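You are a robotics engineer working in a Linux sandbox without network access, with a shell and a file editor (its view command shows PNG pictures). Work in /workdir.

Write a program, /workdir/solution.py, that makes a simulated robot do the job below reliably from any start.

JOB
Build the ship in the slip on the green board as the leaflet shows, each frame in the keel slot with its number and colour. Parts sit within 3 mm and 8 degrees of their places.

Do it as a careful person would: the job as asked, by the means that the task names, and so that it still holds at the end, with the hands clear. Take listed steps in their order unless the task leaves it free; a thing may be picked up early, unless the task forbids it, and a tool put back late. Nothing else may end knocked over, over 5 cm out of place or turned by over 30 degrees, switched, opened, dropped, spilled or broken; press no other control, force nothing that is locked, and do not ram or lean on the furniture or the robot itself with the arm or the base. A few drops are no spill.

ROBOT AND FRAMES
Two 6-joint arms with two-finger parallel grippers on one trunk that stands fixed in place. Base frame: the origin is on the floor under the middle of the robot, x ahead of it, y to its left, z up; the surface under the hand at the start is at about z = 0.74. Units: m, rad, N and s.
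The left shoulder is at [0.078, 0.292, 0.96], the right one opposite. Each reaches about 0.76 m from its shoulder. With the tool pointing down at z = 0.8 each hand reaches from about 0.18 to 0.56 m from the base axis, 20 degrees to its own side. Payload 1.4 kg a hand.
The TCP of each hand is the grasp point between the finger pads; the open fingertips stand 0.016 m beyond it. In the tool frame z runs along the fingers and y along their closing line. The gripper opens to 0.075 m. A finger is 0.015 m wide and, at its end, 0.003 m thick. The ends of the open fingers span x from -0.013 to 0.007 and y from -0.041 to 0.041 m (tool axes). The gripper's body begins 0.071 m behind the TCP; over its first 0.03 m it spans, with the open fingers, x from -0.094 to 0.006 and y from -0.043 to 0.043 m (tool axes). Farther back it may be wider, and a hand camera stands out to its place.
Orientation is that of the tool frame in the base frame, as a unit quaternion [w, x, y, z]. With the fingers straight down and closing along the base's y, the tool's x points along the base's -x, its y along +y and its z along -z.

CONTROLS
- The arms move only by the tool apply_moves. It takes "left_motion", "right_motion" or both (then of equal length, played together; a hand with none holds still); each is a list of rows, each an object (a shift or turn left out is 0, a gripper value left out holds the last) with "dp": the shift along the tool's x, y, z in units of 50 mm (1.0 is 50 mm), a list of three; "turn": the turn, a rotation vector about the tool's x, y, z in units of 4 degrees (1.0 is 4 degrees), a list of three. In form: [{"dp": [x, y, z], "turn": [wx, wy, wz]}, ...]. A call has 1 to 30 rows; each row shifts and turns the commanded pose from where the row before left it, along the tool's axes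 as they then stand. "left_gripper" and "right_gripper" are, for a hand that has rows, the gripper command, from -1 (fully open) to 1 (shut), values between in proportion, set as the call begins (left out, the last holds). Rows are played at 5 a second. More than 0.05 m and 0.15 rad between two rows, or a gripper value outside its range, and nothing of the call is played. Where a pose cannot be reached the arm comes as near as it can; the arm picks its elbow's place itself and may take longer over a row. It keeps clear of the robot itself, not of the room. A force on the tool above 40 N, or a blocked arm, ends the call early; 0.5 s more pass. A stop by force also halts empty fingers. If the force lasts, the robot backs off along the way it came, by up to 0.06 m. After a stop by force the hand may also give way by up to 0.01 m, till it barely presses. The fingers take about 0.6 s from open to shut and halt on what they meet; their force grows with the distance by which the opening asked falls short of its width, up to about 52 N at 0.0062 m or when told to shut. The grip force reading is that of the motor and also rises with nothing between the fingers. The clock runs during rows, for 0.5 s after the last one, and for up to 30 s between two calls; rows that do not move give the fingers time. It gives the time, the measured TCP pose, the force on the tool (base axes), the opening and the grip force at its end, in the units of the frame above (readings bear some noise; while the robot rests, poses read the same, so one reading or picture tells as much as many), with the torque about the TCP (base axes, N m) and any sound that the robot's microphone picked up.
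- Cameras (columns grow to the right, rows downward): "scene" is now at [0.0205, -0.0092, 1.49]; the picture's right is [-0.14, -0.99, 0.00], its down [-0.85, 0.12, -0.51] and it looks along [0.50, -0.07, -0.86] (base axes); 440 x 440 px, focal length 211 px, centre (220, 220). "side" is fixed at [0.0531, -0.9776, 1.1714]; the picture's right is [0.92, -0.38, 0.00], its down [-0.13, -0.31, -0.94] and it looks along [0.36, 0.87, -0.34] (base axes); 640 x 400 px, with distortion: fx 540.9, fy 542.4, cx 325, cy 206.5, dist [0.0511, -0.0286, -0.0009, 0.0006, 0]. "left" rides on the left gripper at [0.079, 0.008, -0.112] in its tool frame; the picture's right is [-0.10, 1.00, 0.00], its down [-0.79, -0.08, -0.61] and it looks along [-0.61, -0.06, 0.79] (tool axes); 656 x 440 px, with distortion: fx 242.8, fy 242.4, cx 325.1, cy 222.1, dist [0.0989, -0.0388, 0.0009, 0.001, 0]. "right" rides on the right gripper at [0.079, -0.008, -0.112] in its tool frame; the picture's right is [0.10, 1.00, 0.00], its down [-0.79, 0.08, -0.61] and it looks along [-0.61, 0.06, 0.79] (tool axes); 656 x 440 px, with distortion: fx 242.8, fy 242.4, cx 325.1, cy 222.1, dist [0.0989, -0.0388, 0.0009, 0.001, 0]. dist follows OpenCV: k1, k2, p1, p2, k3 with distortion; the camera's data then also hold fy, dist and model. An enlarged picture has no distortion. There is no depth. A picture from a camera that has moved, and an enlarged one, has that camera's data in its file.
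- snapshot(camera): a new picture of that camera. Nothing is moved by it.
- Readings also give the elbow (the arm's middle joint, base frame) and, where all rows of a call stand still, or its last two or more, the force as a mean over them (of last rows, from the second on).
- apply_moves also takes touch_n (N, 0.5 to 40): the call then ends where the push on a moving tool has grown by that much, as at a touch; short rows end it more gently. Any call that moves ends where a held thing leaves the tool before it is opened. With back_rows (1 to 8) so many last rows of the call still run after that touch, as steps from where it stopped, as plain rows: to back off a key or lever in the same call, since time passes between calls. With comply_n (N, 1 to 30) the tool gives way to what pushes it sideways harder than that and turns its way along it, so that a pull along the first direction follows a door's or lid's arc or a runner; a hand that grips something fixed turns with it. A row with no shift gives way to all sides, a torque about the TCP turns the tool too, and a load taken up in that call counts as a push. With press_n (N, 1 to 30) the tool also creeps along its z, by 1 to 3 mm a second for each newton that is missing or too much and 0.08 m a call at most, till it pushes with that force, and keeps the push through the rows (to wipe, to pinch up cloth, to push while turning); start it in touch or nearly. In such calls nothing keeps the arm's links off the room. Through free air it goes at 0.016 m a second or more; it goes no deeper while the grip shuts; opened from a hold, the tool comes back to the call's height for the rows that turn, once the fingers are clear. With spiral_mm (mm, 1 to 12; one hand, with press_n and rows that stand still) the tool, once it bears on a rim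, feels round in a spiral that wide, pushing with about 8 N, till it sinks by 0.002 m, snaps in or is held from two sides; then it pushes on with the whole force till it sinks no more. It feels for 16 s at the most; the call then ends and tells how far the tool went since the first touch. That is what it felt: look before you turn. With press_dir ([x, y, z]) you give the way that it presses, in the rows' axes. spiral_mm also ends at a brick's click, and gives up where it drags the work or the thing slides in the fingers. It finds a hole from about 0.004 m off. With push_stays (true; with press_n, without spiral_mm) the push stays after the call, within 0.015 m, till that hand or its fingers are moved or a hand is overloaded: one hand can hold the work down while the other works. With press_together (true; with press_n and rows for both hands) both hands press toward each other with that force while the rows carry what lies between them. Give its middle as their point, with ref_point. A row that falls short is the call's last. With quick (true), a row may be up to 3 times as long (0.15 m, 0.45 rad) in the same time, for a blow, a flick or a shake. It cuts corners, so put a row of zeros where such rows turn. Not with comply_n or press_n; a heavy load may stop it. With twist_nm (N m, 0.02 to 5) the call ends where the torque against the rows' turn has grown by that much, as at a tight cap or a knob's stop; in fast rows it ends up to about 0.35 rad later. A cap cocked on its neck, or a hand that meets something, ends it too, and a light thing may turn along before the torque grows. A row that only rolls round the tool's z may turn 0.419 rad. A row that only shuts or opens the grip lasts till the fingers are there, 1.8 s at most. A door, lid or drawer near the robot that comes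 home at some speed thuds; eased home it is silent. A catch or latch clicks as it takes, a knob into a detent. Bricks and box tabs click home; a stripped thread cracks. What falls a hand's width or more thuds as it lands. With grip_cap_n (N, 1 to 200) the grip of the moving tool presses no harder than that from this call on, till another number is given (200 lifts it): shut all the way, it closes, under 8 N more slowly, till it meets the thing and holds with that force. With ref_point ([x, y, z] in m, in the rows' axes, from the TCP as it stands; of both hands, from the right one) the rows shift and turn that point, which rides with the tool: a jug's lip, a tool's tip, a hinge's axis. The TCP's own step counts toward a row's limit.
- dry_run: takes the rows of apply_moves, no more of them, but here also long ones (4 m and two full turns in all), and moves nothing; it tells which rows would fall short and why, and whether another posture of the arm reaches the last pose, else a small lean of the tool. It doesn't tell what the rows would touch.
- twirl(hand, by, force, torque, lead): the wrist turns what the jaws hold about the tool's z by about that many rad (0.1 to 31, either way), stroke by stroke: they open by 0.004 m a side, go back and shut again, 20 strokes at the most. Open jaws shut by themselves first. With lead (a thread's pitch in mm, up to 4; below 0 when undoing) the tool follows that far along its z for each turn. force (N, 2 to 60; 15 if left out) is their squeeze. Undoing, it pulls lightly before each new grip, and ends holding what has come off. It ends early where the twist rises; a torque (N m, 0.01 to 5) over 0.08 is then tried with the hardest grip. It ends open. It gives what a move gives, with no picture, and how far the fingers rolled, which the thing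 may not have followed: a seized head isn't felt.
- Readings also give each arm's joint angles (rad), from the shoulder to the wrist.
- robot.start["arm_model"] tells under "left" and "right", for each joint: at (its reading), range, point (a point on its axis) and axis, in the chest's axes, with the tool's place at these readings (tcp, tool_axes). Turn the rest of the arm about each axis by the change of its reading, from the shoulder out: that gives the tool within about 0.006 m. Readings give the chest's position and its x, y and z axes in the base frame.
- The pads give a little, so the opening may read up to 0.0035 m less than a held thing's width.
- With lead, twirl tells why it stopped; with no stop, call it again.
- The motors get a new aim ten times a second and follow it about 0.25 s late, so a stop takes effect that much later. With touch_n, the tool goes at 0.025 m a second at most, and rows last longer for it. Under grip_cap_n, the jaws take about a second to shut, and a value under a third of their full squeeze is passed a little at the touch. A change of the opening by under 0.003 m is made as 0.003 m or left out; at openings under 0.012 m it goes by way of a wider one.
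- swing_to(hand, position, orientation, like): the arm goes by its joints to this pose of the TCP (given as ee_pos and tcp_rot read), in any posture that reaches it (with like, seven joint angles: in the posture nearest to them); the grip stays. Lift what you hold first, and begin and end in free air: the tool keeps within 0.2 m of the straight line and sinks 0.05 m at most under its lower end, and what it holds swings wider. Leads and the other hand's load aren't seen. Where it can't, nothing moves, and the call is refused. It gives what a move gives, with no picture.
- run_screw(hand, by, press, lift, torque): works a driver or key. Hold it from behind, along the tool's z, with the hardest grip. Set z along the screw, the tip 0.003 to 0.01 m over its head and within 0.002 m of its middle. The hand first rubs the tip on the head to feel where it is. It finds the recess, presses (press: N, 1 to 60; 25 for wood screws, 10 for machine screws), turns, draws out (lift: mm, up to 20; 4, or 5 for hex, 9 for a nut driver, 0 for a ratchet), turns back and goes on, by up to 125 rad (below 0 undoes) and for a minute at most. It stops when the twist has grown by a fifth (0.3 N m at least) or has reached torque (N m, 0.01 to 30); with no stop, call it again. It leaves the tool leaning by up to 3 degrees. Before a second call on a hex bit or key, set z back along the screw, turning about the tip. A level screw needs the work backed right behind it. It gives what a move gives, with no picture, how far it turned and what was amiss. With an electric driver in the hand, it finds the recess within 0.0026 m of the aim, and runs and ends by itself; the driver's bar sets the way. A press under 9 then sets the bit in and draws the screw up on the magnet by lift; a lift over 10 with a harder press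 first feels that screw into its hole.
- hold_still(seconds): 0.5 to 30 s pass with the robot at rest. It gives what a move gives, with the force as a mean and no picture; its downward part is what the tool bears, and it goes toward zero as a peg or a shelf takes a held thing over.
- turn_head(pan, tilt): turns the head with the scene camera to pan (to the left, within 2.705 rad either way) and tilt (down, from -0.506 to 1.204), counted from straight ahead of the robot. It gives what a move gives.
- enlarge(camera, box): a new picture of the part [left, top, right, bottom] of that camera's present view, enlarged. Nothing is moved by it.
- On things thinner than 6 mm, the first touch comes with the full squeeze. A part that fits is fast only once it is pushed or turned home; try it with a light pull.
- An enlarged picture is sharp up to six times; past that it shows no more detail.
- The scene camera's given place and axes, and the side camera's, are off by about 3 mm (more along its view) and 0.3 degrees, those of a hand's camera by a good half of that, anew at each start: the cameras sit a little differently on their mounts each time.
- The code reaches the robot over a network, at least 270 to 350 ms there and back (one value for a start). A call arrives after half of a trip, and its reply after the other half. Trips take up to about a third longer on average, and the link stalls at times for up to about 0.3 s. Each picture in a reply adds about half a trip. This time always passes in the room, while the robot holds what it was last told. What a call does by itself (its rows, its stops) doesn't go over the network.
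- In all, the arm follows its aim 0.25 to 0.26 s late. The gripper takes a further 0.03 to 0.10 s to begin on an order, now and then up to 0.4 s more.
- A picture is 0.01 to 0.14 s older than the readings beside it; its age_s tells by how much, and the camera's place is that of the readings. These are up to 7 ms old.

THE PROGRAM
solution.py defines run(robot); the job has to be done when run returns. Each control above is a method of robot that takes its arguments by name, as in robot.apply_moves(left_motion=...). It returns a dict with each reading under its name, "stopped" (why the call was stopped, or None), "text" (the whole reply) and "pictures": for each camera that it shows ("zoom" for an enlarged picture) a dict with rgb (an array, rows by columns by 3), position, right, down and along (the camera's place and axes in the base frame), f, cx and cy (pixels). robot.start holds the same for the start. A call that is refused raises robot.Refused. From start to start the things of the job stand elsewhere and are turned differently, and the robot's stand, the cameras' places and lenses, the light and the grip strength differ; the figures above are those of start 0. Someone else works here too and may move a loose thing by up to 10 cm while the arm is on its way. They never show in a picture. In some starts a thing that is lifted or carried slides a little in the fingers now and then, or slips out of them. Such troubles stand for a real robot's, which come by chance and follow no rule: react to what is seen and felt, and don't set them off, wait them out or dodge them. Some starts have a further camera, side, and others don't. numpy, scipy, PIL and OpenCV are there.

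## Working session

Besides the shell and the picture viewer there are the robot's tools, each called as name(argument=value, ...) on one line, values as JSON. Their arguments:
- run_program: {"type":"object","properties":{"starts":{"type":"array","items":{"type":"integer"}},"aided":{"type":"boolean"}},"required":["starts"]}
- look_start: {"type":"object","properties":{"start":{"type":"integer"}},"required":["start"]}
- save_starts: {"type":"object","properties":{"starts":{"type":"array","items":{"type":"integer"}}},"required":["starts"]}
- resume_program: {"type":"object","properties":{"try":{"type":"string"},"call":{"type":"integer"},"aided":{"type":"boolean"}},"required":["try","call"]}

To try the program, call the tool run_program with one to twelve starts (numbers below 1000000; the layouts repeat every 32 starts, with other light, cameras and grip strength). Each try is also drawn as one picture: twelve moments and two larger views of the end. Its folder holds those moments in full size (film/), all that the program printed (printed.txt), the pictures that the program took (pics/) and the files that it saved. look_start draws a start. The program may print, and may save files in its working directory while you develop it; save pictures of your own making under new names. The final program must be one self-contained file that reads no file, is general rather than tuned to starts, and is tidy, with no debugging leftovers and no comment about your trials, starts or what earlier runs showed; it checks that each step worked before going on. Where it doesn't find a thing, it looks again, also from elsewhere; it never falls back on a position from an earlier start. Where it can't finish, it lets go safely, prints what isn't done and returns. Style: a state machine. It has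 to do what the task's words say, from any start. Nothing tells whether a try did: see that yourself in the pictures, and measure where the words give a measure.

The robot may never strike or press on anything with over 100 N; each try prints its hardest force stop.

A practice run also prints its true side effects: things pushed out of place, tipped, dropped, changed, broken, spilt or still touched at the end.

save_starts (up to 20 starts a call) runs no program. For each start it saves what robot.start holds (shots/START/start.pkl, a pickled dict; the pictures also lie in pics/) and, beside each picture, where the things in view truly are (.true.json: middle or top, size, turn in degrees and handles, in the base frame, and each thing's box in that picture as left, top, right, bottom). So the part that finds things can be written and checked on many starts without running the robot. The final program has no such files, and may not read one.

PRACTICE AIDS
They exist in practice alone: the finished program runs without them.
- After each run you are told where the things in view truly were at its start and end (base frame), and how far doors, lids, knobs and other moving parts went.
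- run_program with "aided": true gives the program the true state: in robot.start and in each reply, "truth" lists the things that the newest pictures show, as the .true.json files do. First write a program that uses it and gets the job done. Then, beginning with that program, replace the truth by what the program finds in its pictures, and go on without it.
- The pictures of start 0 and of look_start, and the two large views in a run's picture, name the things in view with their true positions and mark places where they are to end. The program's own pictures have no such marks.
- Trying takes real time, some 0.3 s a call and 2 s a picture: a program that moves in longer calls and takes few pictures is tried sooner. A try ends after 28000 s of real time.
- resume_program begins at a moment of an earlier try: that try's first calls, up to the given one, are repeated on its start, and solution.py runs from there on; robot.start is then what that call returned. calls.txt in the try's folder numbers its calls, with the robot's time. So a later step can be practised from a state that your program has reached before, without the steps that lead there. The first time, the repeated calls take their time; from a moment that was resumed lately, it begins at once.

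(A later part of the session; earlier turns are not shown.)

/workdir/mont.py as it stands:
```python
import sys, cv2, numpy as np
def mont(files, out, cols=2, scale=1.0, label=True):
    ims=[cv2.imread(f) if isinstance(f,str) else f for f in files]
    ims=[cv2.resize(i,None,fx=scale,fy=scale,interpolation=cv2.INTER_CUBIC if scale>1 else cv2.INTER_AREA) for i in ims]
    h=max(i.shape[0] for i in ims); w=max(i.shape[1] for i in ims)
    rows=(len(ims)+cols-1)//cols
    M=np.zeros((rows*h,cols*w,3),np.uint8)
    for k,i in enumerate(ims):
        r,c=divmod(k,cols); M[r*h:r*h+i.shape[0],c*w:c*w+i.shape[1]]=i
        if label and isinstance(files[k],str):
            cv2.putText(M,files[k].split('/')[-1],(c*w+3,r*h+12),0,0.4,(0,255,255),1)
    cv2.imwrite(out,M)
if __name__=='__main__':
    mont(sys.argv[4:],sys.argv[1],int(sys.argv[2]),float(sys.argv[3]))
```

```bash
cd /workdir && ls && cat build.sh && cat dev.py && cat src/10_base.py src/20_shape.py
```

```text
D.pkl
__pycache__
ba.py
build.sh
cam.py
dev.py
kin.py
kit_D.py
loc006.pkl
loc006b.pkl
loc006c.pkl
loc006d.pkl
loc007.pkl
loc007b.pkl
m1.py
m2.py
m3.py
mont.py
pics
plan1.py
runs
shots
solution.py
src
start0
t1.py
t10.py
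t11.py
t2.py
t3.py
t4.py
t5.py
t6.py
t7.py
t8.py
t9.py
v
x1.py
x2.py
x3.py
xhead.py
#!/bin/bash
# usage: build.sh [extra file]
cd /workdir; cat $(ls src/*.py | sort) $1 > solution.py; python3 -m py_compile solution.py && wc -l solution.py
import glob, json, pickle, sys, time, os
exec(compile(''.join(open(f).read() for f in sorted(glob.glob('/workdir/src/[0-8]*.py'))),'lib','exec'))
from mont import mont
np.set_printoptions(precision=2,suppress=True,linewidth=200)
def loadpic(f):
    d=json.load(open(f.replace('.png','.json'))); d['rgb']=cv2.imread(f)[:,:,::-1].copy()
    if 'dist' in d:
        K=np.array([[d['f'],0,d['cx']-.5],[0,d['fy'],d['cy']-.5],[0,0,1]]); K2=K.copy(); K2[1,1]=d['f']
        d['rgb']=cv2.undistort(d['rgb'],K,np.array(d['dist']),None,K2)
    return d
def overlay(view,fit,s=1.0,crop=None):
    im=cv2.resize(np.clip(view.rgb,0,255).astype(np.uint8)[:,:,::-1],None,fx=s,fy=s,interpolation=cv2.INTER_CUBIC)
    for m in fit.marks:
        if m.view is not view: continue
        for p,a in zip(view.project(apply(m.body.pose,m.own)),m.agreement()):
            c=(0,0,255) if a<0.4 else ((255,255,0) if m.printed else (255,0,0))
            x,y=np.rint((p+.5)*s-.5).astype(int); im[max(y,0):y+2,max(x,0):x+2]=c
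    if crop: im=im[int(crop[1]*s):int(crop[3]*s),int(crop[0]*s):int(crop[2]*s)]
    return im
def drawn(view,bodies):
    d=Drawing(view,bodies); return np.clip(d.colours[d.face]*view.gain,0,255).astype(np.uint8)[:,:,::-1]
import itertools
from collections import namedtuple

import cv2
import numpy as np
from numpy.linalg import inv, norm
from scipy.spatial.transform import Rotation

MM = 0.001
DEG = np.pi / 180
HANDS = ("left", "right")
RNG = np.random.default_rng(0)


class Trouble(Exception):
    """A step that did not work out and may be tried again."""


# ----------------------------------------------------------------------------- geometry
# Poses are 4 x 4 matrices. Most of these helpers also take stacks of their arguments.

def skew(v):
    return np.cross(np.eye(3), np.asarray(v, float)[..., None, :])


def rot(vector):
    k, angle = skew(vector), norm(vector, axis=-1)[..., None, None]
    return np.eye(3) + np.sinc(angle / np.pi) * k + 0.5 * np.sinc(angle / (2 * np.pi)) ** 2 * k @ k


def rot_vector(matrix):
    return Rotation.from_matrix(matrix).as_rotvec()


def pose(place=(0, 0, 0), turn=np.eye(3)):
    out = np.zeros(np.broadcast_shapes(np.shape(place)[:-1], turn.shape[:-2]) + (4, 4))
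    out[..., :3, :3], out[..., :3, 3], out[..., 3, 3] = turn, place, 1
    return out


def flat_pose(x, y, z, yaw=0.0):
    return pose((x, y, z), rot((0, 0, yaw)))


def apply(T, points):
    shift = T[:3, 3] if T.ndim == 2 else T[..., None, :3, 3]
    return np.asarray(points) @ np.swapaxes(T[..., :3, :3], -1, -2) + shift


def shifted(T, shift):
    return pose(shift) @ T


def raised(T, height):
    return shifted(T, (0, 0, height))


def turned_about(point, vector):
    return pose(point, rot(vector)) @ pose(-np.asarray(point))


def twist_pose(twist):
    return pose(twist[..., :3], rot(twist[..., 3:]))


def pose_twist(T):
    return np.concatenate([T[..., :3, 3], rot_vector(T[..., :3, :3])], -1)


def pose_gap(A, B):
    """Distance and angle between two poses."""
    twist = pose_twist(inv(A) @ B)
    return norm(twist[..., :3], axis=-1), norm(twist[..., 3:], axis=-1)


def blend(A, B, shares):
    return A @ twist_pose(np.multiply.outer(shares, pose_twist(inv(A) @ B)))


def square_up(matrix):
    u, _, vt = np.linalg.svd(matrix)
    return u @ vt


def unit(v):
    return v / (norm(v, axis=-1, keepdims=True) + 1e-12)


def yaw_of(T):
    return np.arctan2(T[1, 0], T[0, 0])


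def tilt_of(T):
    return np.arccos(np.clip(T[2, 2], -1, 1))


def tool_turn(yaw, lean):
    """Tool axes for fingers that point down, lean forward by `lean`, and are then turned by `yaw`."""
    return rot((0, 0, yaw)) @ rot((0, -lean, 0)) @ np.diag([-1.0, 1.0, -1.0])


def thinned(points, spacing):
    return points[np.unique(np.rint(points / spacing), axis=0, return_index=True)[1]]



# ----------------------------------------------------------------------------- shapes

class Shape:
    """A coloured polygon model, given in mm, with the edges that a picture can show."""

    def __init__(self):
        self.loops, self.normals, self.colours = [], [], []
        self.edge_rows = []
        self.lines = np.zeros((0, 2, 3))

    def face(self, loops, normal, colour):
        self.loops.append([np.asarray(loop, float) * MM for loop in loops])
        self.normals.append(unit(np.asarray(normal, float)))
        self.colours.append(colour)

    def edge(self, a, b, normal_a, normal_b, painted=False):
        """A blunt edge between faces of one colour shows only where it is the outline."""
        blunt = not painted and np.dot(unit(normal_a), unit(normal_b)) > 0.85
        self.edge_rows.append(np.r_[a * MM, b * MM, normal_a, normal_b, blunt])

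    def prism(self, outline, axis, low, high, colour, holes=()):
        """An outline with holes, in the other two axes, drawn out along `axis`."""
        across = [k for k in range(3) if k != axis]
        along = np.eye(3)[axis]
        rings = []
        for index, ring in enumerate([outline, *holes]):
            ring = np.asarray(ring, float)
            nxt = np.roll(ring, -1, 0)
            if (np.sum(ring[:, 0] * nxt[:, 1] - ring[:, 1] * nxt[:, 0]) > 0) != (index == 0):
                ring = ring[::-1]
            step = unit(np.roll(ring, -1, 0) - ring)
            points, normals = np.zeros((2, len(ring), 3))
            points[:, across] = ring
            normals[:, across] = np.c_[step[:, 1], -step[:, 0]]
            rings.append(points)
            for k, normal in enumerate(normals):
                a, b = points[k], points[(k + 1) % len(ring)]
                quad = [a + low * along, b + low * along, b + high * along, a + high * along]
                self.face([quad], normal, colour)
                self.edge(quad[0], quad[1], normal, -along)
                self.edge(quad[3], quad[2], normal, along)
                self.edge(quad[0], quad[3], normal, normals[k - 1])
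        self.face([ring + low * along for ring in rings], -along, colour)
        self.face([ring + high * along for ring in rings], along, colour)
        return self

    def box(self, xs, ys, zs, colour):
        return self.prism(list(zip(np.take(xs, [0, 1, 1, 0]), np.take(ys, [0, 0, 1, 1]))), 2, *zs, colour)

    def loft(self, rings, colour):
        """A body through a row of convex rings that have equally many corners."""
        rings = np.asarray(rings, float)
        centres = rings.mean(1)
        ahead = np.roll(rings, -1, 1)
        normals = unit(np.cross(ahead[1:] - rings[:-1], rings[1:] - ahead[:-1]))
        normals *= np.sign(np.sum(normals * (rings[:-1] - centres[:-1, None]), 2, keepdims=True))
        caps = unit(centres[[0, -1]] - centres[[1, -2]]) * (0, 0, 1)
        for ring, cap in zip(rings[[0, -1]], caps):
            self.face([ring], cap, colour)
        for j, k in np.ndindex(normals.shape[:2]):
            self.face([[rings[j, k], ahead[j, k], ahead[j + 1, k], rings[j + 1, k]]], normals[j, k], colour)
            self.edge(rings[j, k], rings[j + 1, k], normals[j, k], normals[j, k - 1])
            self.edge(rings[j, k], ahead[j, k], normals[j, k], normals[j - 1, k] if j else caps[0])
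        return self

    def lathe(self, profile, colours, centre=(0, 0), sides=24):
        """An upright round body; the (radius, height) profile runs outward, up, and inward."""
        profile = np.asarray(profile, float)
        if not isinstance(colours, list):
            colours = [colours] * (len(profile) - 1)
        angles = np.arange(sides + 1) * 2 * np.pi / sides
        middles = angles[:-1] + np.pi / sides
        rings = [np.c_[centre[0] + r * np.cos(angles), centre[1] + r * np.sin(angles), np.full(sides + 1, z)]
                 for r, z in profile]
        normals = [np.c_[dz * np.cos(middles), dz * np.sin(middles), np.full(sides, -dr)]
                   for dr, dz in unit(np.diff(profile, axis=0))]
        for j, colour in enumerate(colours):
            low, high, normal = rings[j], rings[j + 1], normals[j]
            level = profile[j, 1] == profile[j + 1, 1]
            if level:
                self.face([rings[i][:-1] for i in (j, j + 1) if profile[i, 0] > 0], normal[0], colour)
            for k in range(sides):
                if not level:
                    self.face([[low[k], low[k + 1], high[k + 1], high[k]]], normal[k], colour)
                    self.edge(low[k], high[k], normal[k], normal[k - 1])
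                if profile[j, 0] > 0:
                    self.edge(low[k], low[k + 1], normal[k], normals[j - 1][k], colour != colours[j - 1])
        return self

    def done(self):
        self.points = np.vstack([loop for face in self.loops for loop in face])
        sizes = [[len(loop) for loop in face] for face in self.loops]
        self.first = np.cumsum([0] + [sum(size) for size in sizes])
        self.cuts = [np.cumsum(size)[:-1] for size in sizes]
        self.normals = np.array(self.normals)
        self.colours = np.array(self.colours, float)
        self.edges = np.array(self.edge_rows)
        self.low, self.high = self.points.min(0), self.points.max(0)
        self.corners = np.array(list(itertools.product(*zip(self.low, self.high))))
        self.middle = (self.low + self.high) / 2
        return self

    def surface(self, spacing):
        """Points spread evenly over the faces, and the face of each."""
        points, faces = [], []
        for index, (loops, normal) in enumerate(zip(self.loops, self.normals)):
            along = unit(loops[0][1] - loops[0][0])
            axes = np.array([along, np.cross(normal, along)])
            flat = [((loop - loops[0][0]) @ axes.T / spacing).astype(np.float32) for loop in loops]
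            ranges = [np.arange(low + RNG.random(), high) for low, high in zip(flat[0].min(0), flat[0].max(0))]
            for spot in itertools.product(*ranges):
                if sum(cv2.pointPolygonTest(ring, spot, False) > 0 for ring in flat) % 2:
                    points.append(loops[0][0] + spacing * np.array(spot) @ axes)
                    faces.append(index)
        return np.array(points), np.array(faces)

    def skin(self, spacing):
        """Points on the edges and faces, for telling whether the shape would touch something."""
        beads = [np.linspace(edge[:3], edge[3:6], 2 + int(norm(edge[3:6] - edge[:3]) / spacing)) for edge in self.edges]
        return thinned(np.vstack(beads + [self.surface(1.5 * spacing)[0]]), 0.7 * spacing)


class Node:
    """A pose in the base frame, or one that rides on a parent node."""

    def __init__(self, local, parent=None):
        self.local, self.parent = local, parent

    @property
    def pose(self):
        return self.local if self.parent is None else self.parent.pose @ self.local

    def hang_on(self, parent):
        self.put(self.pose, parent)

    def put(self, T, parent):
        self.local, self.parent = T if parent is None else inv(parent.pose) @ T, parent

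    def rides_on(self, node):
        return self is node or (self.parent is not None and self.parent.rides_on(node))


class Body(Node):
    def __init__(self, shape, local, parent=None):
        super().__init__(local, parent)
        self.shape = shape
```

```bash
cd /workdir && cat src/30_kit.py
```

```text
# ----------------------------------------------------------------------------- the kit
# Sizes are in mm. Every part has the axes that it has in the finished ship: x across it,
# y towards the stern, z up. The board's origin lies on its top, under the middle of the slip.

GREEN, BENCH, RUBBER, STEEL = (68, 122, 92), (200, 165, 112), (58, 58, 60), (75, 75, 75)
PLY, BLOCK, BEECH = (214, 186, 140), (190, 160, 115), (196, 146, 98)
PLANK, WALNUT, SPAR = (168, 130, 86), (122, 88, 68), (165, 115, 72)
ROOF, WHITE, HOOP = (135, 100, 78), (215, 215, 210), (45, 40, 35)
BRASS, DULL_BRASS = (215, 175, 55), (135, 120, 25)
BANDS = {1: (185, 50, 50), 2: (235, 125, 45), 3: (240, 205, 65), 4: (70, 160, 75), 5: (55, 150, 160),
         6: (55, 85, 175), 7: (125, 68, 160), 8: (232, 140, 185), 9: (55, 55, 58)}
FRAME_WIDTH = {1: 58, 2: 71, 3: 80, 4: 86, 5: 90, 6: 83, 7: 75, 8: 64, 9: 46}
BOARD_X, BOARD_Y, BOARD_THICK = (-205, 125), (-430, 430), 5
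RACKS = [(-100, 262 + 46 * k) for k in range(4)] + [(40, 216 + 46 * k) for k in range(5)]
KEEL_STAND = (-140, 5)
MAST_STANDS = [(15, -192), (85, -192)]
GROOVE_FLOOR, KEEL_TOP, DECK_TOP = 13.1, 61.3, 4


def rectangle(half_x, half_y, y=0):
    return [(-half_x, y - half_y), (half_x, y - half_y), (half_x, y + half_y), (-half_x, y + half_y)]


def mirrored(half):
    return half + [(-a, b) for a, b in half[::-1]]


def slot_y(number):
    return 150 - 30 * number


def board_shape():
    shape = Shape().box(BOARD_X, BOARD_Y, (-BOARD_THICK, 0), GREEN)
    dot = 860 / 1024                                    # the grid is printed on a raster this fine
    ys = (np.floor((np.arange(-400, 401, 20) + 430) / dot) + 0.5) * dot - 430
    shape.lines = MM * np.array([[(x, -400, 0), (x, 400, 0)] for x in range(-190, 111, 20)] +
                                [[(-190, y, 0), (110, y, 0)] for y in ys])
    return shape.done()


def bench_shape():
    return Shape().box((-235, 500), (-1000, 1000), (-40, -BOARD_THICK), BENCH).done()


def slip_shape():
    shape = Shape().prism(rectangle(41.4, 149.5), 2, 0, 5, RUBBER).prism(rectangle(40, 148), 2, 5, 13.1, BEECH)
    return shape.prism(rectangle(11.5, 138.9), 2, GROOVE_FLOOR, 27.7, BEECH, [rectangle(2.65, 130.4)]).done()


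def stands_shape():
    shape = Shape()
    for sides in (np.array([2.9, 7.9]), np.array([-7.9, -2.9])):
        for x, y in RACKS:
            shape.box((x - 22, x + 22), y + sides, (0, 10), BLOCK)
        for y in (KEEL_STAND[1] - 82.5, KEEL_STAND[1] + 82.5):
            shape.box(KEEL_STAND[0] + sides, (y - 17.5, y + 17.5), (0, 10), BLOCK)
    for centre in MAST_STANDS:
        shape.prism(np.add(rectangle(9.5, 9.5), centre), 2, 0, 10, PLY, [np.add(rectangle(4.5, 4.5), centre)])
    return shape.done()


def keel_shape():
    top = KEEL_TOP
    cuts = [(slot_y(n), [(4, top), (2.8, top - 2), (2.8, 37.8)]) for n in BANDS]
    cuts += [(y, [(4.8, top), (4.8, 68.2), (3.7, 70.2)]) for y in (135, 15, -15, -135)]
    outline = [(-130, 2), (-128.5, 0), (128.5, 0), (130, 2), (130, 13), (134, 36.5), (154, 45.5), (160, top)]
    for y, half in sorted(cuts, reverse=True):
        outline += [(y + a, z) for a, z in mirrored(half)]
    outline += [(-160, top), (-160, 68), (-191, 76), (-191, 71.5), (-165, 64), (-156, 42), (-145, 24), (-130, 15)]
    shape = Shape().prism(outline, 0, -2.5, 2.5, PLY)
    for n, colour in BANDS.items():
        shape.box((-2.6, 2.6), (slot_y(n) - 5, slot_y(n) + 5), (26.7, 37.7), colour)
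    return shape.done()


def frame_shape(number):
    w = FRAME_WIDTH[number] / 2
    half = [(2.75, 22.3), (2.75, 2), (3.9, 0), (0.3 * w, 0.2), (0.6 * w, 3), (0.77 * w, 8), (0.9 * w, 17),
            (0.975 * w, 30), (w, 46), (w, 56), (w - 2.7, 56), (w - 3.4, 54), (w - 3.4, 46)]
    shape = Shape().prism(mirrored(half), 1, -2.52, 2.52, PLY)
    return shape.box((-13, 13), (-2.62, 2.62), (40.1, 46.2), BANDS[number]).done()


def deck_shape(side, holes, hatch_y, hatch_half, socket_y, rings):
    shape = Shape().prism(mirrored(side), 2, 0, DECK_TOP, PLANK, [rectangle(2.76, 5.3, y) for y in holes])
    shape.prism(rectangle(18.45, hatch_half + 3.05, hatch_y), 2, DECK_TOP, 12.9, WALNUT,
                [rectangle(15.4, hatch_half, hatch_y)])
    for centre, inner, outer, top in [((0, socket_y), 4.25, 7.46, 19.9)] + rings:
        shape.lathe([(outer, DECK_TOP), (outer, top), (inner, top), (inner, DECK_TOP)], WALNUT, centre)
    return shape.done()


def fore_deck_shape():
    side = [(39, 74), (35.4, 45), (31.5, 15), (26, -15), (17, -45), (5.7, -76.5)]
    return deck_shape(side, (60, -60), 29, 15.4, -7, [((0, -37), 8.95, 10.9, 8.9)])


def aft_deck_shape():
    side = [(16.7, 78.5), (23.8, 41), (29.6, 11), (34, -19), (37.1, -49), (39, -78)]
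    return deck_shape(side, (56, -64), 7, 23.4, -39, [((x, -53), 6.9, 8.85, 8.9) for x in (-25, 25)])


def house_shape():
    return Shape().prism(rectangle(15.05, 23), 2, 1.2, 27, WHITE).prism(rectangle(17, 25), 2, 27, 28.3, ROOF).done()


def grating_shape():
    return Shape().prism(rectangle(15, 15), 2, 0.8, 21, WALNUT).done()


def cask_shape():
    lower = [(0, 0), (5.65, 0), (6.3, 1), (6.75, 5), (6.85, 6.25)]
    profile = lower + [(7.2, 10)] + [(r, 20 - z) for r, z in lower[::-1]]
    return Shape().lathe(profile, [SPAR] * 3 + [HOOP, SPAR, SPAR, HOOP, SPAR, SPAR, BEECH]).done()


def capstan_shape():
    profile = [(0, 0), (7.4, 0), (8.4, 1), (8.4, 6), (6.7, 9), (6.2, 14.9), (8.5, 17.1), (8.5, 20.1), (0, 22)]
    return Shape().lathe(profile, [DULL_BRASS] * 7 + [BRASS]).done()


def mast_shape():
    profile = [(0, 0), (3, 0), (4.02, 1.5), (3.75, 95.5), (8.85, 97.8), (8.85, 101), (2.95, 101), (1.9, 137.5), (0, 138)]
    return Shape().lathe(profile, [SPAR] * 3 + [WALNUT] * 3 + [SPAR] * 2).done()


def finger_shape(side):
    """A finger in the tool's axes, with the hand shut; it lies on the `side` (1 or -1) of the closing line."""
    sections = [(16, -4.5, 6, 0, 2.6), (13, -7, 6.5, 0, 3), (-2, -17, 6.5, 0, 6.5), (-20, -33, 6.5, 1, 15.5),
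                (-40, -62, 6.5, 2.3, 26), (-48, -90, 6.5, 2.8, 26), (-62, -90, 6.5, 3, 26)]
    rings = [[(x, side * y, z) for x, y in ((x0, y0), (x1, y0), (x1, y1), (x0, y1))] for z, x0, x1, y0, y1 in sections]
    return Shape().loft(rings, STEEL).done()


def palm_shape():
    """The gripper behind its fingers, with the camera on its rod, in the tool's axes."""
    shape = Shape().box((-94, 6), (-48, 48), (-86, -62), STEEL).box((-96, -72), (-14, 14), (-108, -86), STEEL)
    shape.lathe([(0, -195), (30, -195), (30, -86), (0, -86)], STEEL, (-44, 0), 10)
    return shape.box((-15, 68), (-10, 10), (-126, -118), STEEL).box((66, 100), (-21, 21), (-138, -104), STEEL).done()


def shelf_shape():
    """The beam that carries the robot's arms, in the base frame."""
    return Shape().box((-140, 164), (-437, 437), (818, 860), RUBBER).done()


# How each kind of part is handled, in mm and degrees.
#   spots    points in the part where the pads may close on it
#   widths   the part's width between the pads, for each direction of the tool in which it may be taken
#   lean     the tool's best lean
#   turns    how many turns about its z leave the part looking the same
#   ends     the y of the two ends that have to find their way in, or 0 for a short part
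#   gates    heights of the leading and the trailing end over the seat, from clear of it to home
#   play     shifts and turns by which it can move in its seat
Kind = namedtuple("Kind", "spots widths lean turns ends gates play")
ALL_ROUND = range(0, 360, 15)
KEEL = Kind([(0, y, 49) for y in (0, -15, 15, -45, 45)], {90: 5, 270: 5}, 5, 1, (-128, 128),
            [(18, 32), (10, 24), (3, 17), (0, 8), (0, 0)], (0.2, 0.4, 0.2, 0.05, 0.7, 0.05))
FRAME = Kind([(x, 0, 40) for x in (-14, -17, -20, -23, 14, 17, 20, 23)], {0: 5, 180: 5}, 25, 1, (0, 0),
             [(50, 50), (40, 40), (27, 27), (16, 16), (0, 0)], (0.3, 0.3, 0.3, 1, 1, 3))
DECK_GATES, DECK_PLAY = [(12.5, 19), (5, 12), (3, 5), (0, 0)], (0.3, 0.4, 0.3, 0.1, 1, 0.2)
AFT_DECK = Kind([(0, -39, 16.5)], dict.fromkeys(ALL_ROUND, 15), 10, 1, (-64, 56), DECK_GATES, DECK_PLAY)
FORE_DECK = Kind([(0, -7, 16.5)], dict.fromkeys(ALL_ROUND, 15), 10, 1, (-60, 60), DECK_GATES, DECK_PLAY)
BOX_GATES, BOX_PLAY = [(12.5, 12.5), (4, 4), (0, 0)], (0.3, 0.3, 0.3, 0.3, 0.3, 1)
HOUSE = Kind([(0, 0, 23)], {0: 50, 90: 34, 180: 50, 270: 34}, 10, 2, (0, 0), BOX_GATES, BOX_PLAY)
GRATING = Kind([(0, 0, 20)], dict.fromkeys((0, 90, 180, 270), 30), 5, 4, (0, 0), BOX_GATES, BOX_PLAY)
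PEG_GATES, PEG_PLAY = [(8.5, 8.5), (1.5, 1.5), (0, 0)], (0.4, 0.4, 0.3, 1, 1, 0)
CASK = Kind([(0, 0, 16.5)], dict.fromkeys(ALL_ROUND, 14), 10, 24, (0, 0), PEG_GATES, PEG_PLAY)
CAPSTAN = Kind([(0, 0, 17)], dict.fromkeys(ALL_ROUND, 17), 10, 24, (0, 0), PEG_GATES, PEG_PLAY)
MAST = Kind([(0, 0, 116)], dict.fromkeys(ALL_ROUND, 5), 10, 24, (0, 0),
            [(19.5, 19.5), (11, 11), (0, 0)], (0.3, 0.3, 0.3, 1, 1, 0))
LEANS = np.arange(-42, 61, 7)
PAD = np.array([-1, 0, 9]) * MM                          # the middle of the pads, in the tool's axes


class Part(Body):
    """A part of the kit. It is to end at `seat` on its `host`, in the leaflet's step `step`."""

    def __init__(self, name, step, kind, shape, host, seat):
        super().__init__(shape, pose())
        self.name, self.step, self.kind, self.host = name, step, kind, host
        self.seat = pose(np.array(seat) * MM)
        self.found = self.seated = False
        self.failures = 0
        self.skin = shape.skin(0.006)
        self.surface, self.faces = shape.surface(norm(shape.high - shape.low) / 28)
        self.round = kind.turns > 4
        spots = np.array(kind.spots, float) * MM
        self.spots = spots[np.abs(spots[:, 0]) < shape.high[0] - 0.004 * (spots[:, 0] != 0)]
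        self.widths = np.array(list(kind.widths.values())) * MM
        turns = np.array([[tool_turn(yaw * DEG, lean * DEG) for lean in LEANS] for yaw in kind.widths])
        self.grips = pose(self.spots[:, None, None], turns) @ pose(-PAD)

    def play(self):
        play = np.array(self.kind.play)
        return leeway(play[:3] * MM, play[3:] * DEG)

    def twins(self, T):
        """The poses in which the part looks just as it does at T."""
        return T @ pose(turn=rot(np.outer(np.arange(self.kind.turns) * 2 * np.pi / self.kind.turns, (0, 0, 1))))

    def nearest_twin(self, T):
        """The twin of T that is turned most nearly as the part now is."""
        step = 1e-6 if self.round else 2 * np.pi / self.kind.turns
        return T @ flat_pose(0, 0, 0, step * np.round(yaw_of(inv(T) @ self.pose) / step))


def kit(slip):
    """All parts, in the leaflet's order."""
    keel = Part("keel", 2, KEEL, keel_shape(), slip, (0, 0, GROOVE_FLOOR))
    frames = [Part(f"frame {n}", 3 + (n > 5), FRAME, frame_shape(n), keel, (0, slot_y(n), 15.4)) for n in BANDS]
    aft = Part("aft deck", 5, AFT_DECK, aft_deck_shape(), keel, (0, 79, KEEL_TOP))
    fore = Part("fore deck", 5, FORE_DECK, fore_deck_shape(), keel, (0, -75, KEEL_TOP))
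    return [keel, *frames, aft, fore,
            Part("deckhouse", 6, HOUSE, house_shape(), aft, (0, 7, DECK_TOP)),
            Part("grating", 6, GRATING, grating_shape(), fore, (0, 29, DECK_TOP)),
            Part("far cask", 7, CASK, cask_shape(), aft, (25, -53, DECK_TOP)),
            Part("near cask", 7, CASK, cask_shape(), aft, (-25, -53, DECK_TOP)),
            Part("capstan", 7, CAPSTAN, capstan_shape(), fore, (0, -37, DECK_TOP)),
            Part("aft mast", 8, MAST, mast_shape(), aft, (0, -39, DECK_TOP)),
            Part("fore mast", 8, MAST, mast_shape(), fore, (0, -7, DECK_TOP))]
```

```bash
cd /workdir && cat src/40_vision.py
```

```text
# ----------------------------------------------------------------------------- seeing
# The models are drawn as a camera would see them, and their poses are changed until the drawn
# edges and grid lines lie on those of the pictures.

TINT_SPREAD = np.array([0.5, 0.2, 0.22], np.float32)    # how far a surface may stray from its colour
TINT_STEP = np.array([0.2, 0.09, 0.11], np.float32)     # a step in colour that makes a fair edge


def tint(rgb):
    """Log brightness and two log colour ratios."""
    r, g, b = np.moveaxis(np.log(np.maximum(rgb, 0) + np.float32(10)), -1, 0)
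    return np.stack([0.4 * r + 0.45 * g + 0.15 * b, r - g, b - g], -1)


def shade(up):
    """Share of a surface's colour that shows, by the upward part of its normal."""
    return np.array([0.56, 0.56, 0.5]) + np.where(up > 0, 0.46, 0.12)[:, None] * up[:, None]


def camera_pose(picture):
    axes = np.array([picture["right"], picture["down"], picture["along"]]).T
    return pose(picture["position"], square_up(axes))


class View:
    """An undistorted picture and the camera node that took it."""

    def __init__(self, picture, camera):
        self.camera = camera
        self.f, self.centre = picture["f"], np.array([picture["cx"], picture["cy"]]) - 0.5
        self.rgb = cv2.GaussianBlur(np.asarray(picture["rgb"], np.float32), (0, 0), 0.6)
        self.height, self.width = self.rgb.shape[:2]
        self.gain = None

    def pixels(self, seen):
        return self.f * seen[..., :2] / np.maximum(seen[..., 2:], 1e-3) + self.centre

    def project(self, points):
        return self.pixels(apply(inv(self.camera.pose), points))

    def inside(self, uv, margin=0):
        return ((uv >= margin) & (uv <= np.array([self.width, self.height]) - 1 - margin)).all(-1)

    def sample(self, uv, image=None):
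        return cv2.remap(self.rgb if image is None else image, uv.astype(np.float32), None, cv2.INTER_LINEAR,
                         borderMode=cv2.BORDER_REPLICATE)


def cut_near(loop, near=0.02):
    out = []
    for a, b in zip(loop, np.roll(loop, -1, 0)):
        if a[2] >= near:
            out.append(a)
        if (a[2] >= near) != (b[2] >= near):
            out.append(a + (b - a) * (near - a[2]) / (b[2] - a[2]))
    return np.array(out).reshape(-1, 3)


class Drawing:
    """Bodies as a view should show them: per pixel the face, and per face its colour and body."""

    def __init__(self, view, bodies):
        self.view = view
        self.nearness = np.zeros((view.height, view.width), np.float32)
        self.face = np.zeros((view.height, view.width), np.int32)
        colours, owners = [np.zeros((1, 3))], [[-1]]
        to_camera, count = inv(view.camera.pose), 1
        for index, body in enumerate(bodies):
            T, shape = body.pose, body.shape
            self.paint(shape, to_camera @ T, count)
            colours.append(shape.colours * shade(shape.normals @ T[2, :3]))
            owners.append([index] * len(shape.normals))
            count += len(shape.normals)
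        self.colours, self.owners = np.vstack(colours).astype(np.float32), np.concatenate(owners)
        if view.gain is None:
            view.gain = self.exposure()

    def paint(self, shape, T, offset):
        view, first = self.view, shape.first[:-1]
        seen, normals = apply(T, shape.points), shape.normals @ T[:3, :3].T
        plane = np.sum(seen[first] * normals, 1)
        uv = view.pixels(seen)
        near, far = np.minimum.reduceat(seen[:, 2], first), np.maximum.reduceat(seen[:, 2], first)
        low, high = np.minimum.reduceat(uv, first), np.maximum.reduceat(uv, first)
        size = np.array([view.width, view.height])
        shown = (plane < -1e-6) & (far > 0.02) & (((high >= 0) & (low < size)).all(1) | (near < 0.02))
        for k in np.flatnonzero(shown):
            span = slice(shape.first[k], shape.first[k + 1])
            if near[k] < 0.02:
                loops = [view.pixels(cut_near(loop)) for loop in np.split(seen[span], shape.cuts[k])]
                loops = [loop for loop in loops if len(loop)]
                low[k], high[k] = np.vstack(loops).min(0), np.vstack(loops).max(0)
            else:
                loops = np.split(uv[span], shape.cuts[k]) if len(shape.cuts[k]) else [uv[span]]
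            x0, y0 = max(int(low[k, 0]), 0), max(int(low[k, 1]), 0)
            x1, y1 = min(int(high[k, 0]) + 2, view.width), min(int(high[k, 1]) + 2, view.height)
            if x1 <= x0 or y1 <= y0:
                continue
            mask = np.zeros((y1 - y0, x1 - x0), np.uint8)
            cv2.fillPoly(mask, [np.rint((loop - (x0, y0)) * 8).astype(np.int32) for loop in loops], 1, shift=3)
            a, b, c = (normals[k] / plane[k]).tolist()
            xs = (np.arange(x0, x1, dtype=np.float32) - float(view.centre[0])) * (a / view.f)
            ys = (np.arange(y0, y1, dtype=np.float32) - float(view.centre[1])) * (b / view.f) + c
            nearness = np.clip(xs + ys[:, None], float(1 / far[k]), float(1 / max(near[k], 0.02)))
            front = (nearness > self.nearness[y0:y1, x0:x1]) & mask.view(bool)
            np.copyto(self.nearness[y0:y1, x0:x1], nearness, where=front)
            np.copyto(self.face[y0:y1, x0:x1], offset + k, where=front)

    def exposure(self):
        """Per colour, how much brighter the picture is than the drawing."""
        drawn, seen = self.colours[self.face[::4, ::4]].reshape(-1, 3), self.view.rgb[::4, ::4].reshape(-1, 3)
        alike = (drawn.sum(1) > 200) & (np.abs(tint(drawn) - tint(seen)) < (0.9, 0.3, 0.35)).all(1)
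        if alike.sum() < 200:
            return np.ones(3, np.float32)
        return np.median((seen[alike] + 5) / (drawn[alike] + 5), 0).astype(np.float32)

    def at(self, uv):
        x, y = np.clip(np.rint(uv).astype(int), 0, (self.view.width - 1, self.view.height - 1)).T
        return self.face[y, x], 1 / np.maximum(self.nearness[y, x], 1e-3)


def points_along(view, T, starts, ends, spacing):
    """Points spread over the segments, `spacing` pixels apart: own place, pixel, direction and depth."""
    a, b = apply(T, starts), apply(T, ends)
    length = norm(b - a, axis=1)
    depth = np.maximum(np.minimum(a[:, 2], b[:, 2]), 0.1)
    counts = np.floor(length * view.f / depth / 2 + RNG.random(len(a))).astype(int)
    which = np.repeat(np.arange(len(a)), counts)
    share = ((np.arange(len(which)) - np.repeat(np.cumsum(counts) - counts, counts) + 0.5) / counts[which])[:, None]
    own = starts[which] + share * (ends - starts)[which]
    seen = apply(T, own)
    uv = view.pixels(seen)
    step = view.pixels(seen + ((b - a)[which] / counts[which, None])) - uv
    run = np.floor(np.cumsum(np.minimum(norm(step, axis=1), spacing)) / spacing)
    keep = (np.diff(run, prepend=0) > 0) & (seen[:, 2] > 0.03) & view.inside(uv, 4)
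    return own[keep], uv[keep], unit(step[keep]), seen[keep, 2]


class Marks:
    """Points on one body's edges or grid lines, with the places across them where the picture has the like."""
    CHOICES = 4

    def __init__(self, drawing, index, body, reach, printed):
        view, shape = drawing.view, body.shape
        self.view, self.body, self.printed = view, body, printed
        T = inv(view.camera.pose) @ body.pose
        if printed:
            own, uv, along, depth = points_along(view, T, shape.lines[:, 0], shape.lines[:, 1], 22)
        else:
            edges = shape.edges
            sight = inv(T)[:3, 3] - edges[:, :3]
            front_a, front_b = np.sum(sight * edges[:, 6:9], 1) > 0, np.sum(sight * edges[:, 9:12], 1) > 0
            edges = edges[np.where(edges[:, 12] > 0, front_a != front_b, front_a | front_b)]
            span = norm(shape.high - shape.low) * view.f / max(T[2, 3], 0.1)
            own, uv, along, depth = points_along(view, T, edges[:, :3], edges[:, 3:6], np.clip(span / 40, 3, 9))
        across = np.c_[-along[:, 1], along[:, 0]]
        (face_a, depth_a), (face_b, depth_b) = drawing.at(uv - 2 * across), drawing.at(uv + 2 * across)
        mine_a, mine_b = drawing.owners[face_a] == index, drawing.owners[face_b] == index
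        tint_a, tint_b = tint(drawing.colours[face_a]), tint(drawing.colours[face_b])
        contrast = norm((tint_b - tint_a) / TINT_STEP, axis=1)
        if printed:
            keep = mine_a & mine_b & (view.f * 0.02 / depth > 12)
        else:
            clear = np.minimum(depth_a, depth_b) > depth * (1 - 5 / view.f) - 0.0005
            keep = clear & (mine_a | mine_b) & (contrast > 0.9) & (np.minimum(face_a, face_b) > 0)
        self.own, self.uv, self.across, self.depth = own[keep], uv[keep], across[keep], depth[keep]
        if len(self.own):
            steps = int(np.clip(reach * view.f / np.median(self.depth), 2.5, 60)) + 4
            self.search(along[keep], tint_a[keep], tint_b[keep], steps)

    def search(self, along, tint_a, tint_b, steps):
        view = self.view
        offsets = np.arange(-steps, steps + 1)
        line = self.uv[:, None] + offsets[None, :, None] * self.across[:, None]
        slides = (-4, -2, 0, 2, 4) if self.printed else (-1.5, 0, 1.5)
        profile = sum(view.sample(line + slide * along[:, None]) for slide in slides) / (len(slides) * view.gain)
        colour = tint(profile)
        if self.printed:
            before, after = colour[:, :-6], colour[:, 6:]
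            light = colour[..., 0]
            response = (light[:, 2:-4] + 2 * light[:, 3:-3] + light[:, 4:-2]) / 4 - (before + after)[..., 0] / 2
            strength = np.clip((light[:, 3:-3] - np.maximum(before, after)[..., 0] - 0.02) / 0.08, 0, 1)
        else:
            before, after = colour[:, 1:-5], colour[:, 5:-1]
            response = norm(profile[:, 4:-2] - profile[:, 2:-4], axis=2)
            expected = (tint_b - tint_a) / TINT_STEP
            size = norm(expected, axis=1, keepdims=True)
            step = np.sum((colour[:, 4:-2] - colour[:, 2:-4]) / TINT_STEP * (expected / size)[:, None], 2)
            strength = np.clip((step - 0.15) / (0.35 * np.minimum(size, 4)), 0, 1)
        stray = (((before - tint_a[:, None]) / TINT_SPREAD) ** 2 + ((after - tint_b[:, None]) / TINT_SPREAD) ** 2)
        strength = strength / (1 + (stray.sum(2) / 5) ** 2)
        left, middle, right = response[:, :-2], response[:, 1:-1], response[:, 2:]
        strength = strength[:, 1:-1] * ((middle > left) & (middle >= right)) * view.inside(line[:, 4:-4], 2)
        place = offsets[4:-4] + 0.5 * (left - right) / np.minimum(left - 2 * middle + right, -1e-6)
        best = np.argsort(-strength, axis=1)[:, :self.CHOICES]
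        self.strength = np.take_along_axis(strength, best, 1)
        self.offset = np.where(self.strength > 0, np.take_along_axis(place, best, 1), 0)

    def slope(self, node):
        """How the marks move across themselves, in pixels, for a twist of the node in its own axes."""
        sign = int(self.body.rides_on(node)) - int(self.view.camera.rides_on(node))
        if sign == 0:
            return np.zeros((len(self.own), 6))
        ray = (self.uv - self.view.centre) / self.view.f
        push = np.c_[self.across, -np.sum(self.across * ray, 1)] * (self.view.f / self.depth)[:, None]
        to_node = inv(node.pose)
        push = push @ (to_node @ self.view.camera.pose)[:3, :3].T
        return sign * np.c_[push, np.cross(apply(to_node @ self.body.pose, self.own), push)]

    def misses(self):
        return self.offset - np.sum((self.view.project(apply(self.body.pose, self.own)) - self.uv) * self.across, 1)[:, None]

    def agreement(self):
        """For each mark, from 0 to 1, how well the picture bears it out."""
        width = np.maximum(1.0, 0.0003 * self.view.f / self.depth)[:, None]
        return np.max(np.minimum(2 * self.strength, 1) * np.exp(-0.5 * (self.misses() / width) ** 2), 1)


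def leeway(shift, turn, pivot=(0, 0, 0), axes=np.eye(3)):
    """The twists by which a node may well be off: shifts along `axes` and turns about them through `pivot`."""
    shift, turn = axes * np.broadcast_to(shift, 3), axes * np.broadcast_to(turn, 3)
    return np.block([[shift, skew(pivot) @ turn], [np.zeros((3, 3)), turn]])


class Fit:
    """Moves the nodes in `free` (node: leeway) until the bodies in `watched` match the views."""

    def __init__(self, views, bodies, watched, free, reaches, starts=24):
        self.free = free
        self.base = {node: node.local for node in free}
        self.spans = dict(zip(free, np.split(np.arange(sum(b.shape[1] for b in free.values())),
                                             np.cumsum([b.shape[1] for b in free.values()]))))
        self.x = np.zeros(sum(len(span) for span in self.spans.values()))
        self.spread = np.eye(len(self.x))
        for stage, reach in enumerate(reaches):
            self.marks = []
            for view in views:
                drawing = Drawing(view, bodies)
                for body in watched:
                    for printed in (False, True)[:1 + bool(len(body.shape.lines))]:
                        marks = Marks(drawing, bodies.index(body), body, reach, printed)
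                        if len(marks.own):
                            self.marks.append(marks)
            if self.marks and free:
                self.solve(reach, starts if stage == 0 else 1)

    def solve(self, reach, starts):
        marks = self.marks
        slope = np.vstack([np.hstack([m.slope(node) @ basis for node, basis in self.free.items()]) for m in marks])
        offset = np.vstack([m.offset for m in marks]) + (slope @ self.x)[:, None]
        strength = np.vstack([m.strength for m in marks])
        per_metre = np.concatenate([m.view.f / m.depth for m in marks])
        fine = np.hypot(0.5, 0.00012 * per_metre)
        x = self.x + RNG.standard_normal((starts, len(self.x))) * (np.arange(starts) > 0)[:, None]
        widest = reach / (4 if starts > 1 else 2.5)
        for blur in np.r_[np.geomspace(widest, 0.0001, 10), 0, 0, 0]:
            width = np.hypot(fine, blur * per_metre)
            miss = offset - (x @ slope.T)[:, :, None]
            like = strength * np.exp(-0.5 * (miss / width[:, None]) ** 2)
            share = like / (like.sum(2, keepdims=True) + 0.1)
            weight = 0.25 / width ** 2
            normal = np.einsum("sn,ni,nj->sij", share.sum(2) * weight, slope, slope, optimize=True) + np.eye(x.shape[1])
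            x = np.linalg.solve(normal, ((np.sum(share * offset, 2) * weight) @ slope)[..., None])[..., 0]
        best = np.argmax(0.25 * np.log(like.sum(2) + 0.1).sum(1) - 0.5 * np.sum(x * x, 1))
        self.x, self.spread = x[best], inv(normal[best])
        for node, basis in self.free.items():
            node.local = self.base[node] @ twist_pose(basis @ self.x[self.spans[node]])

    def undo(self):
        for node, local in self.base.items():
            node.local = local

    def covariance(self, node):
        span = self.spans[node]
        return self.free[node] @ self.spread[np.ix_(span, span)] @ self.free[node].T

    def support(self, bodies=None, view=None, printed=None):
        """The share of the marks that the pictures bear out, and how many marks there are."""
        values = [m.agreement() for m in self.marks if (bodies is None or m.body in bodies)
                  and view in (None, m.view) and printed in (None, m.printed)]
        values = np.concatenate(values) if values else np.zeros(0)
        return values.sum() / (len(values) + 3), len(values)

def match_colours(view, bodies, tool, basis):
    """Moves a tool that may be far off, within its leeway, until its camera sees the drawn colours."""
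    drawing = Drawing(view, bodies)
    uv = RNG.random((2500, 2)) * (view.width - 1, view.height - 1)
    face, depth = drawing.at(uv)
    fixed = np.array([not body.rides_on(tool) for body in bodies] + [False])
    keep = fixed[drawing.owners[face]]
    points = (np.c_[(uv - view.centre) / view.f, np.ones(len(uv))] * depth[:, None])[keep]
    expected = tint(drawing.colours[face[keep]])
    free = (fixed[drawing.owners[drawing.face]] | (drawing.face == 0)).astype(np.float32)
    seen = tint(cv2.GaussianBlur(view.rgb, (0, 0), 1.5) / view.gain)
    mount, middle, spread = view.camera.local, np.zeros(6), np.eye(6)
    for count in (1200, 500, 400, 300, 300, 300, 300):
        tries = RNG.multivariate_normal(middle, spread, count)
        uv = view.pixels(apply(inv(twist_pose(tries @ basis.T) @ mount) @ mount, points))
        weight = view.inside(uv) * view.sample(uv, free)
        stray = np.sum(((view.sample(uv, seen) - expected) / TINT_SPREAD) ** 2, 2)
        score = np.sum(weight / (1 + stray / 3), 1) / (weight.sum(1) + 20) - 0.0005 * np.sum(tries ** 2, 1)
        best = tries[np.argsort(-score)[:30]]
        middle, spread = best.mean(0), 1.5 * np.cov(best.T)
    tool.local = tool.local @ twist_pose(basis @ middle)
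```

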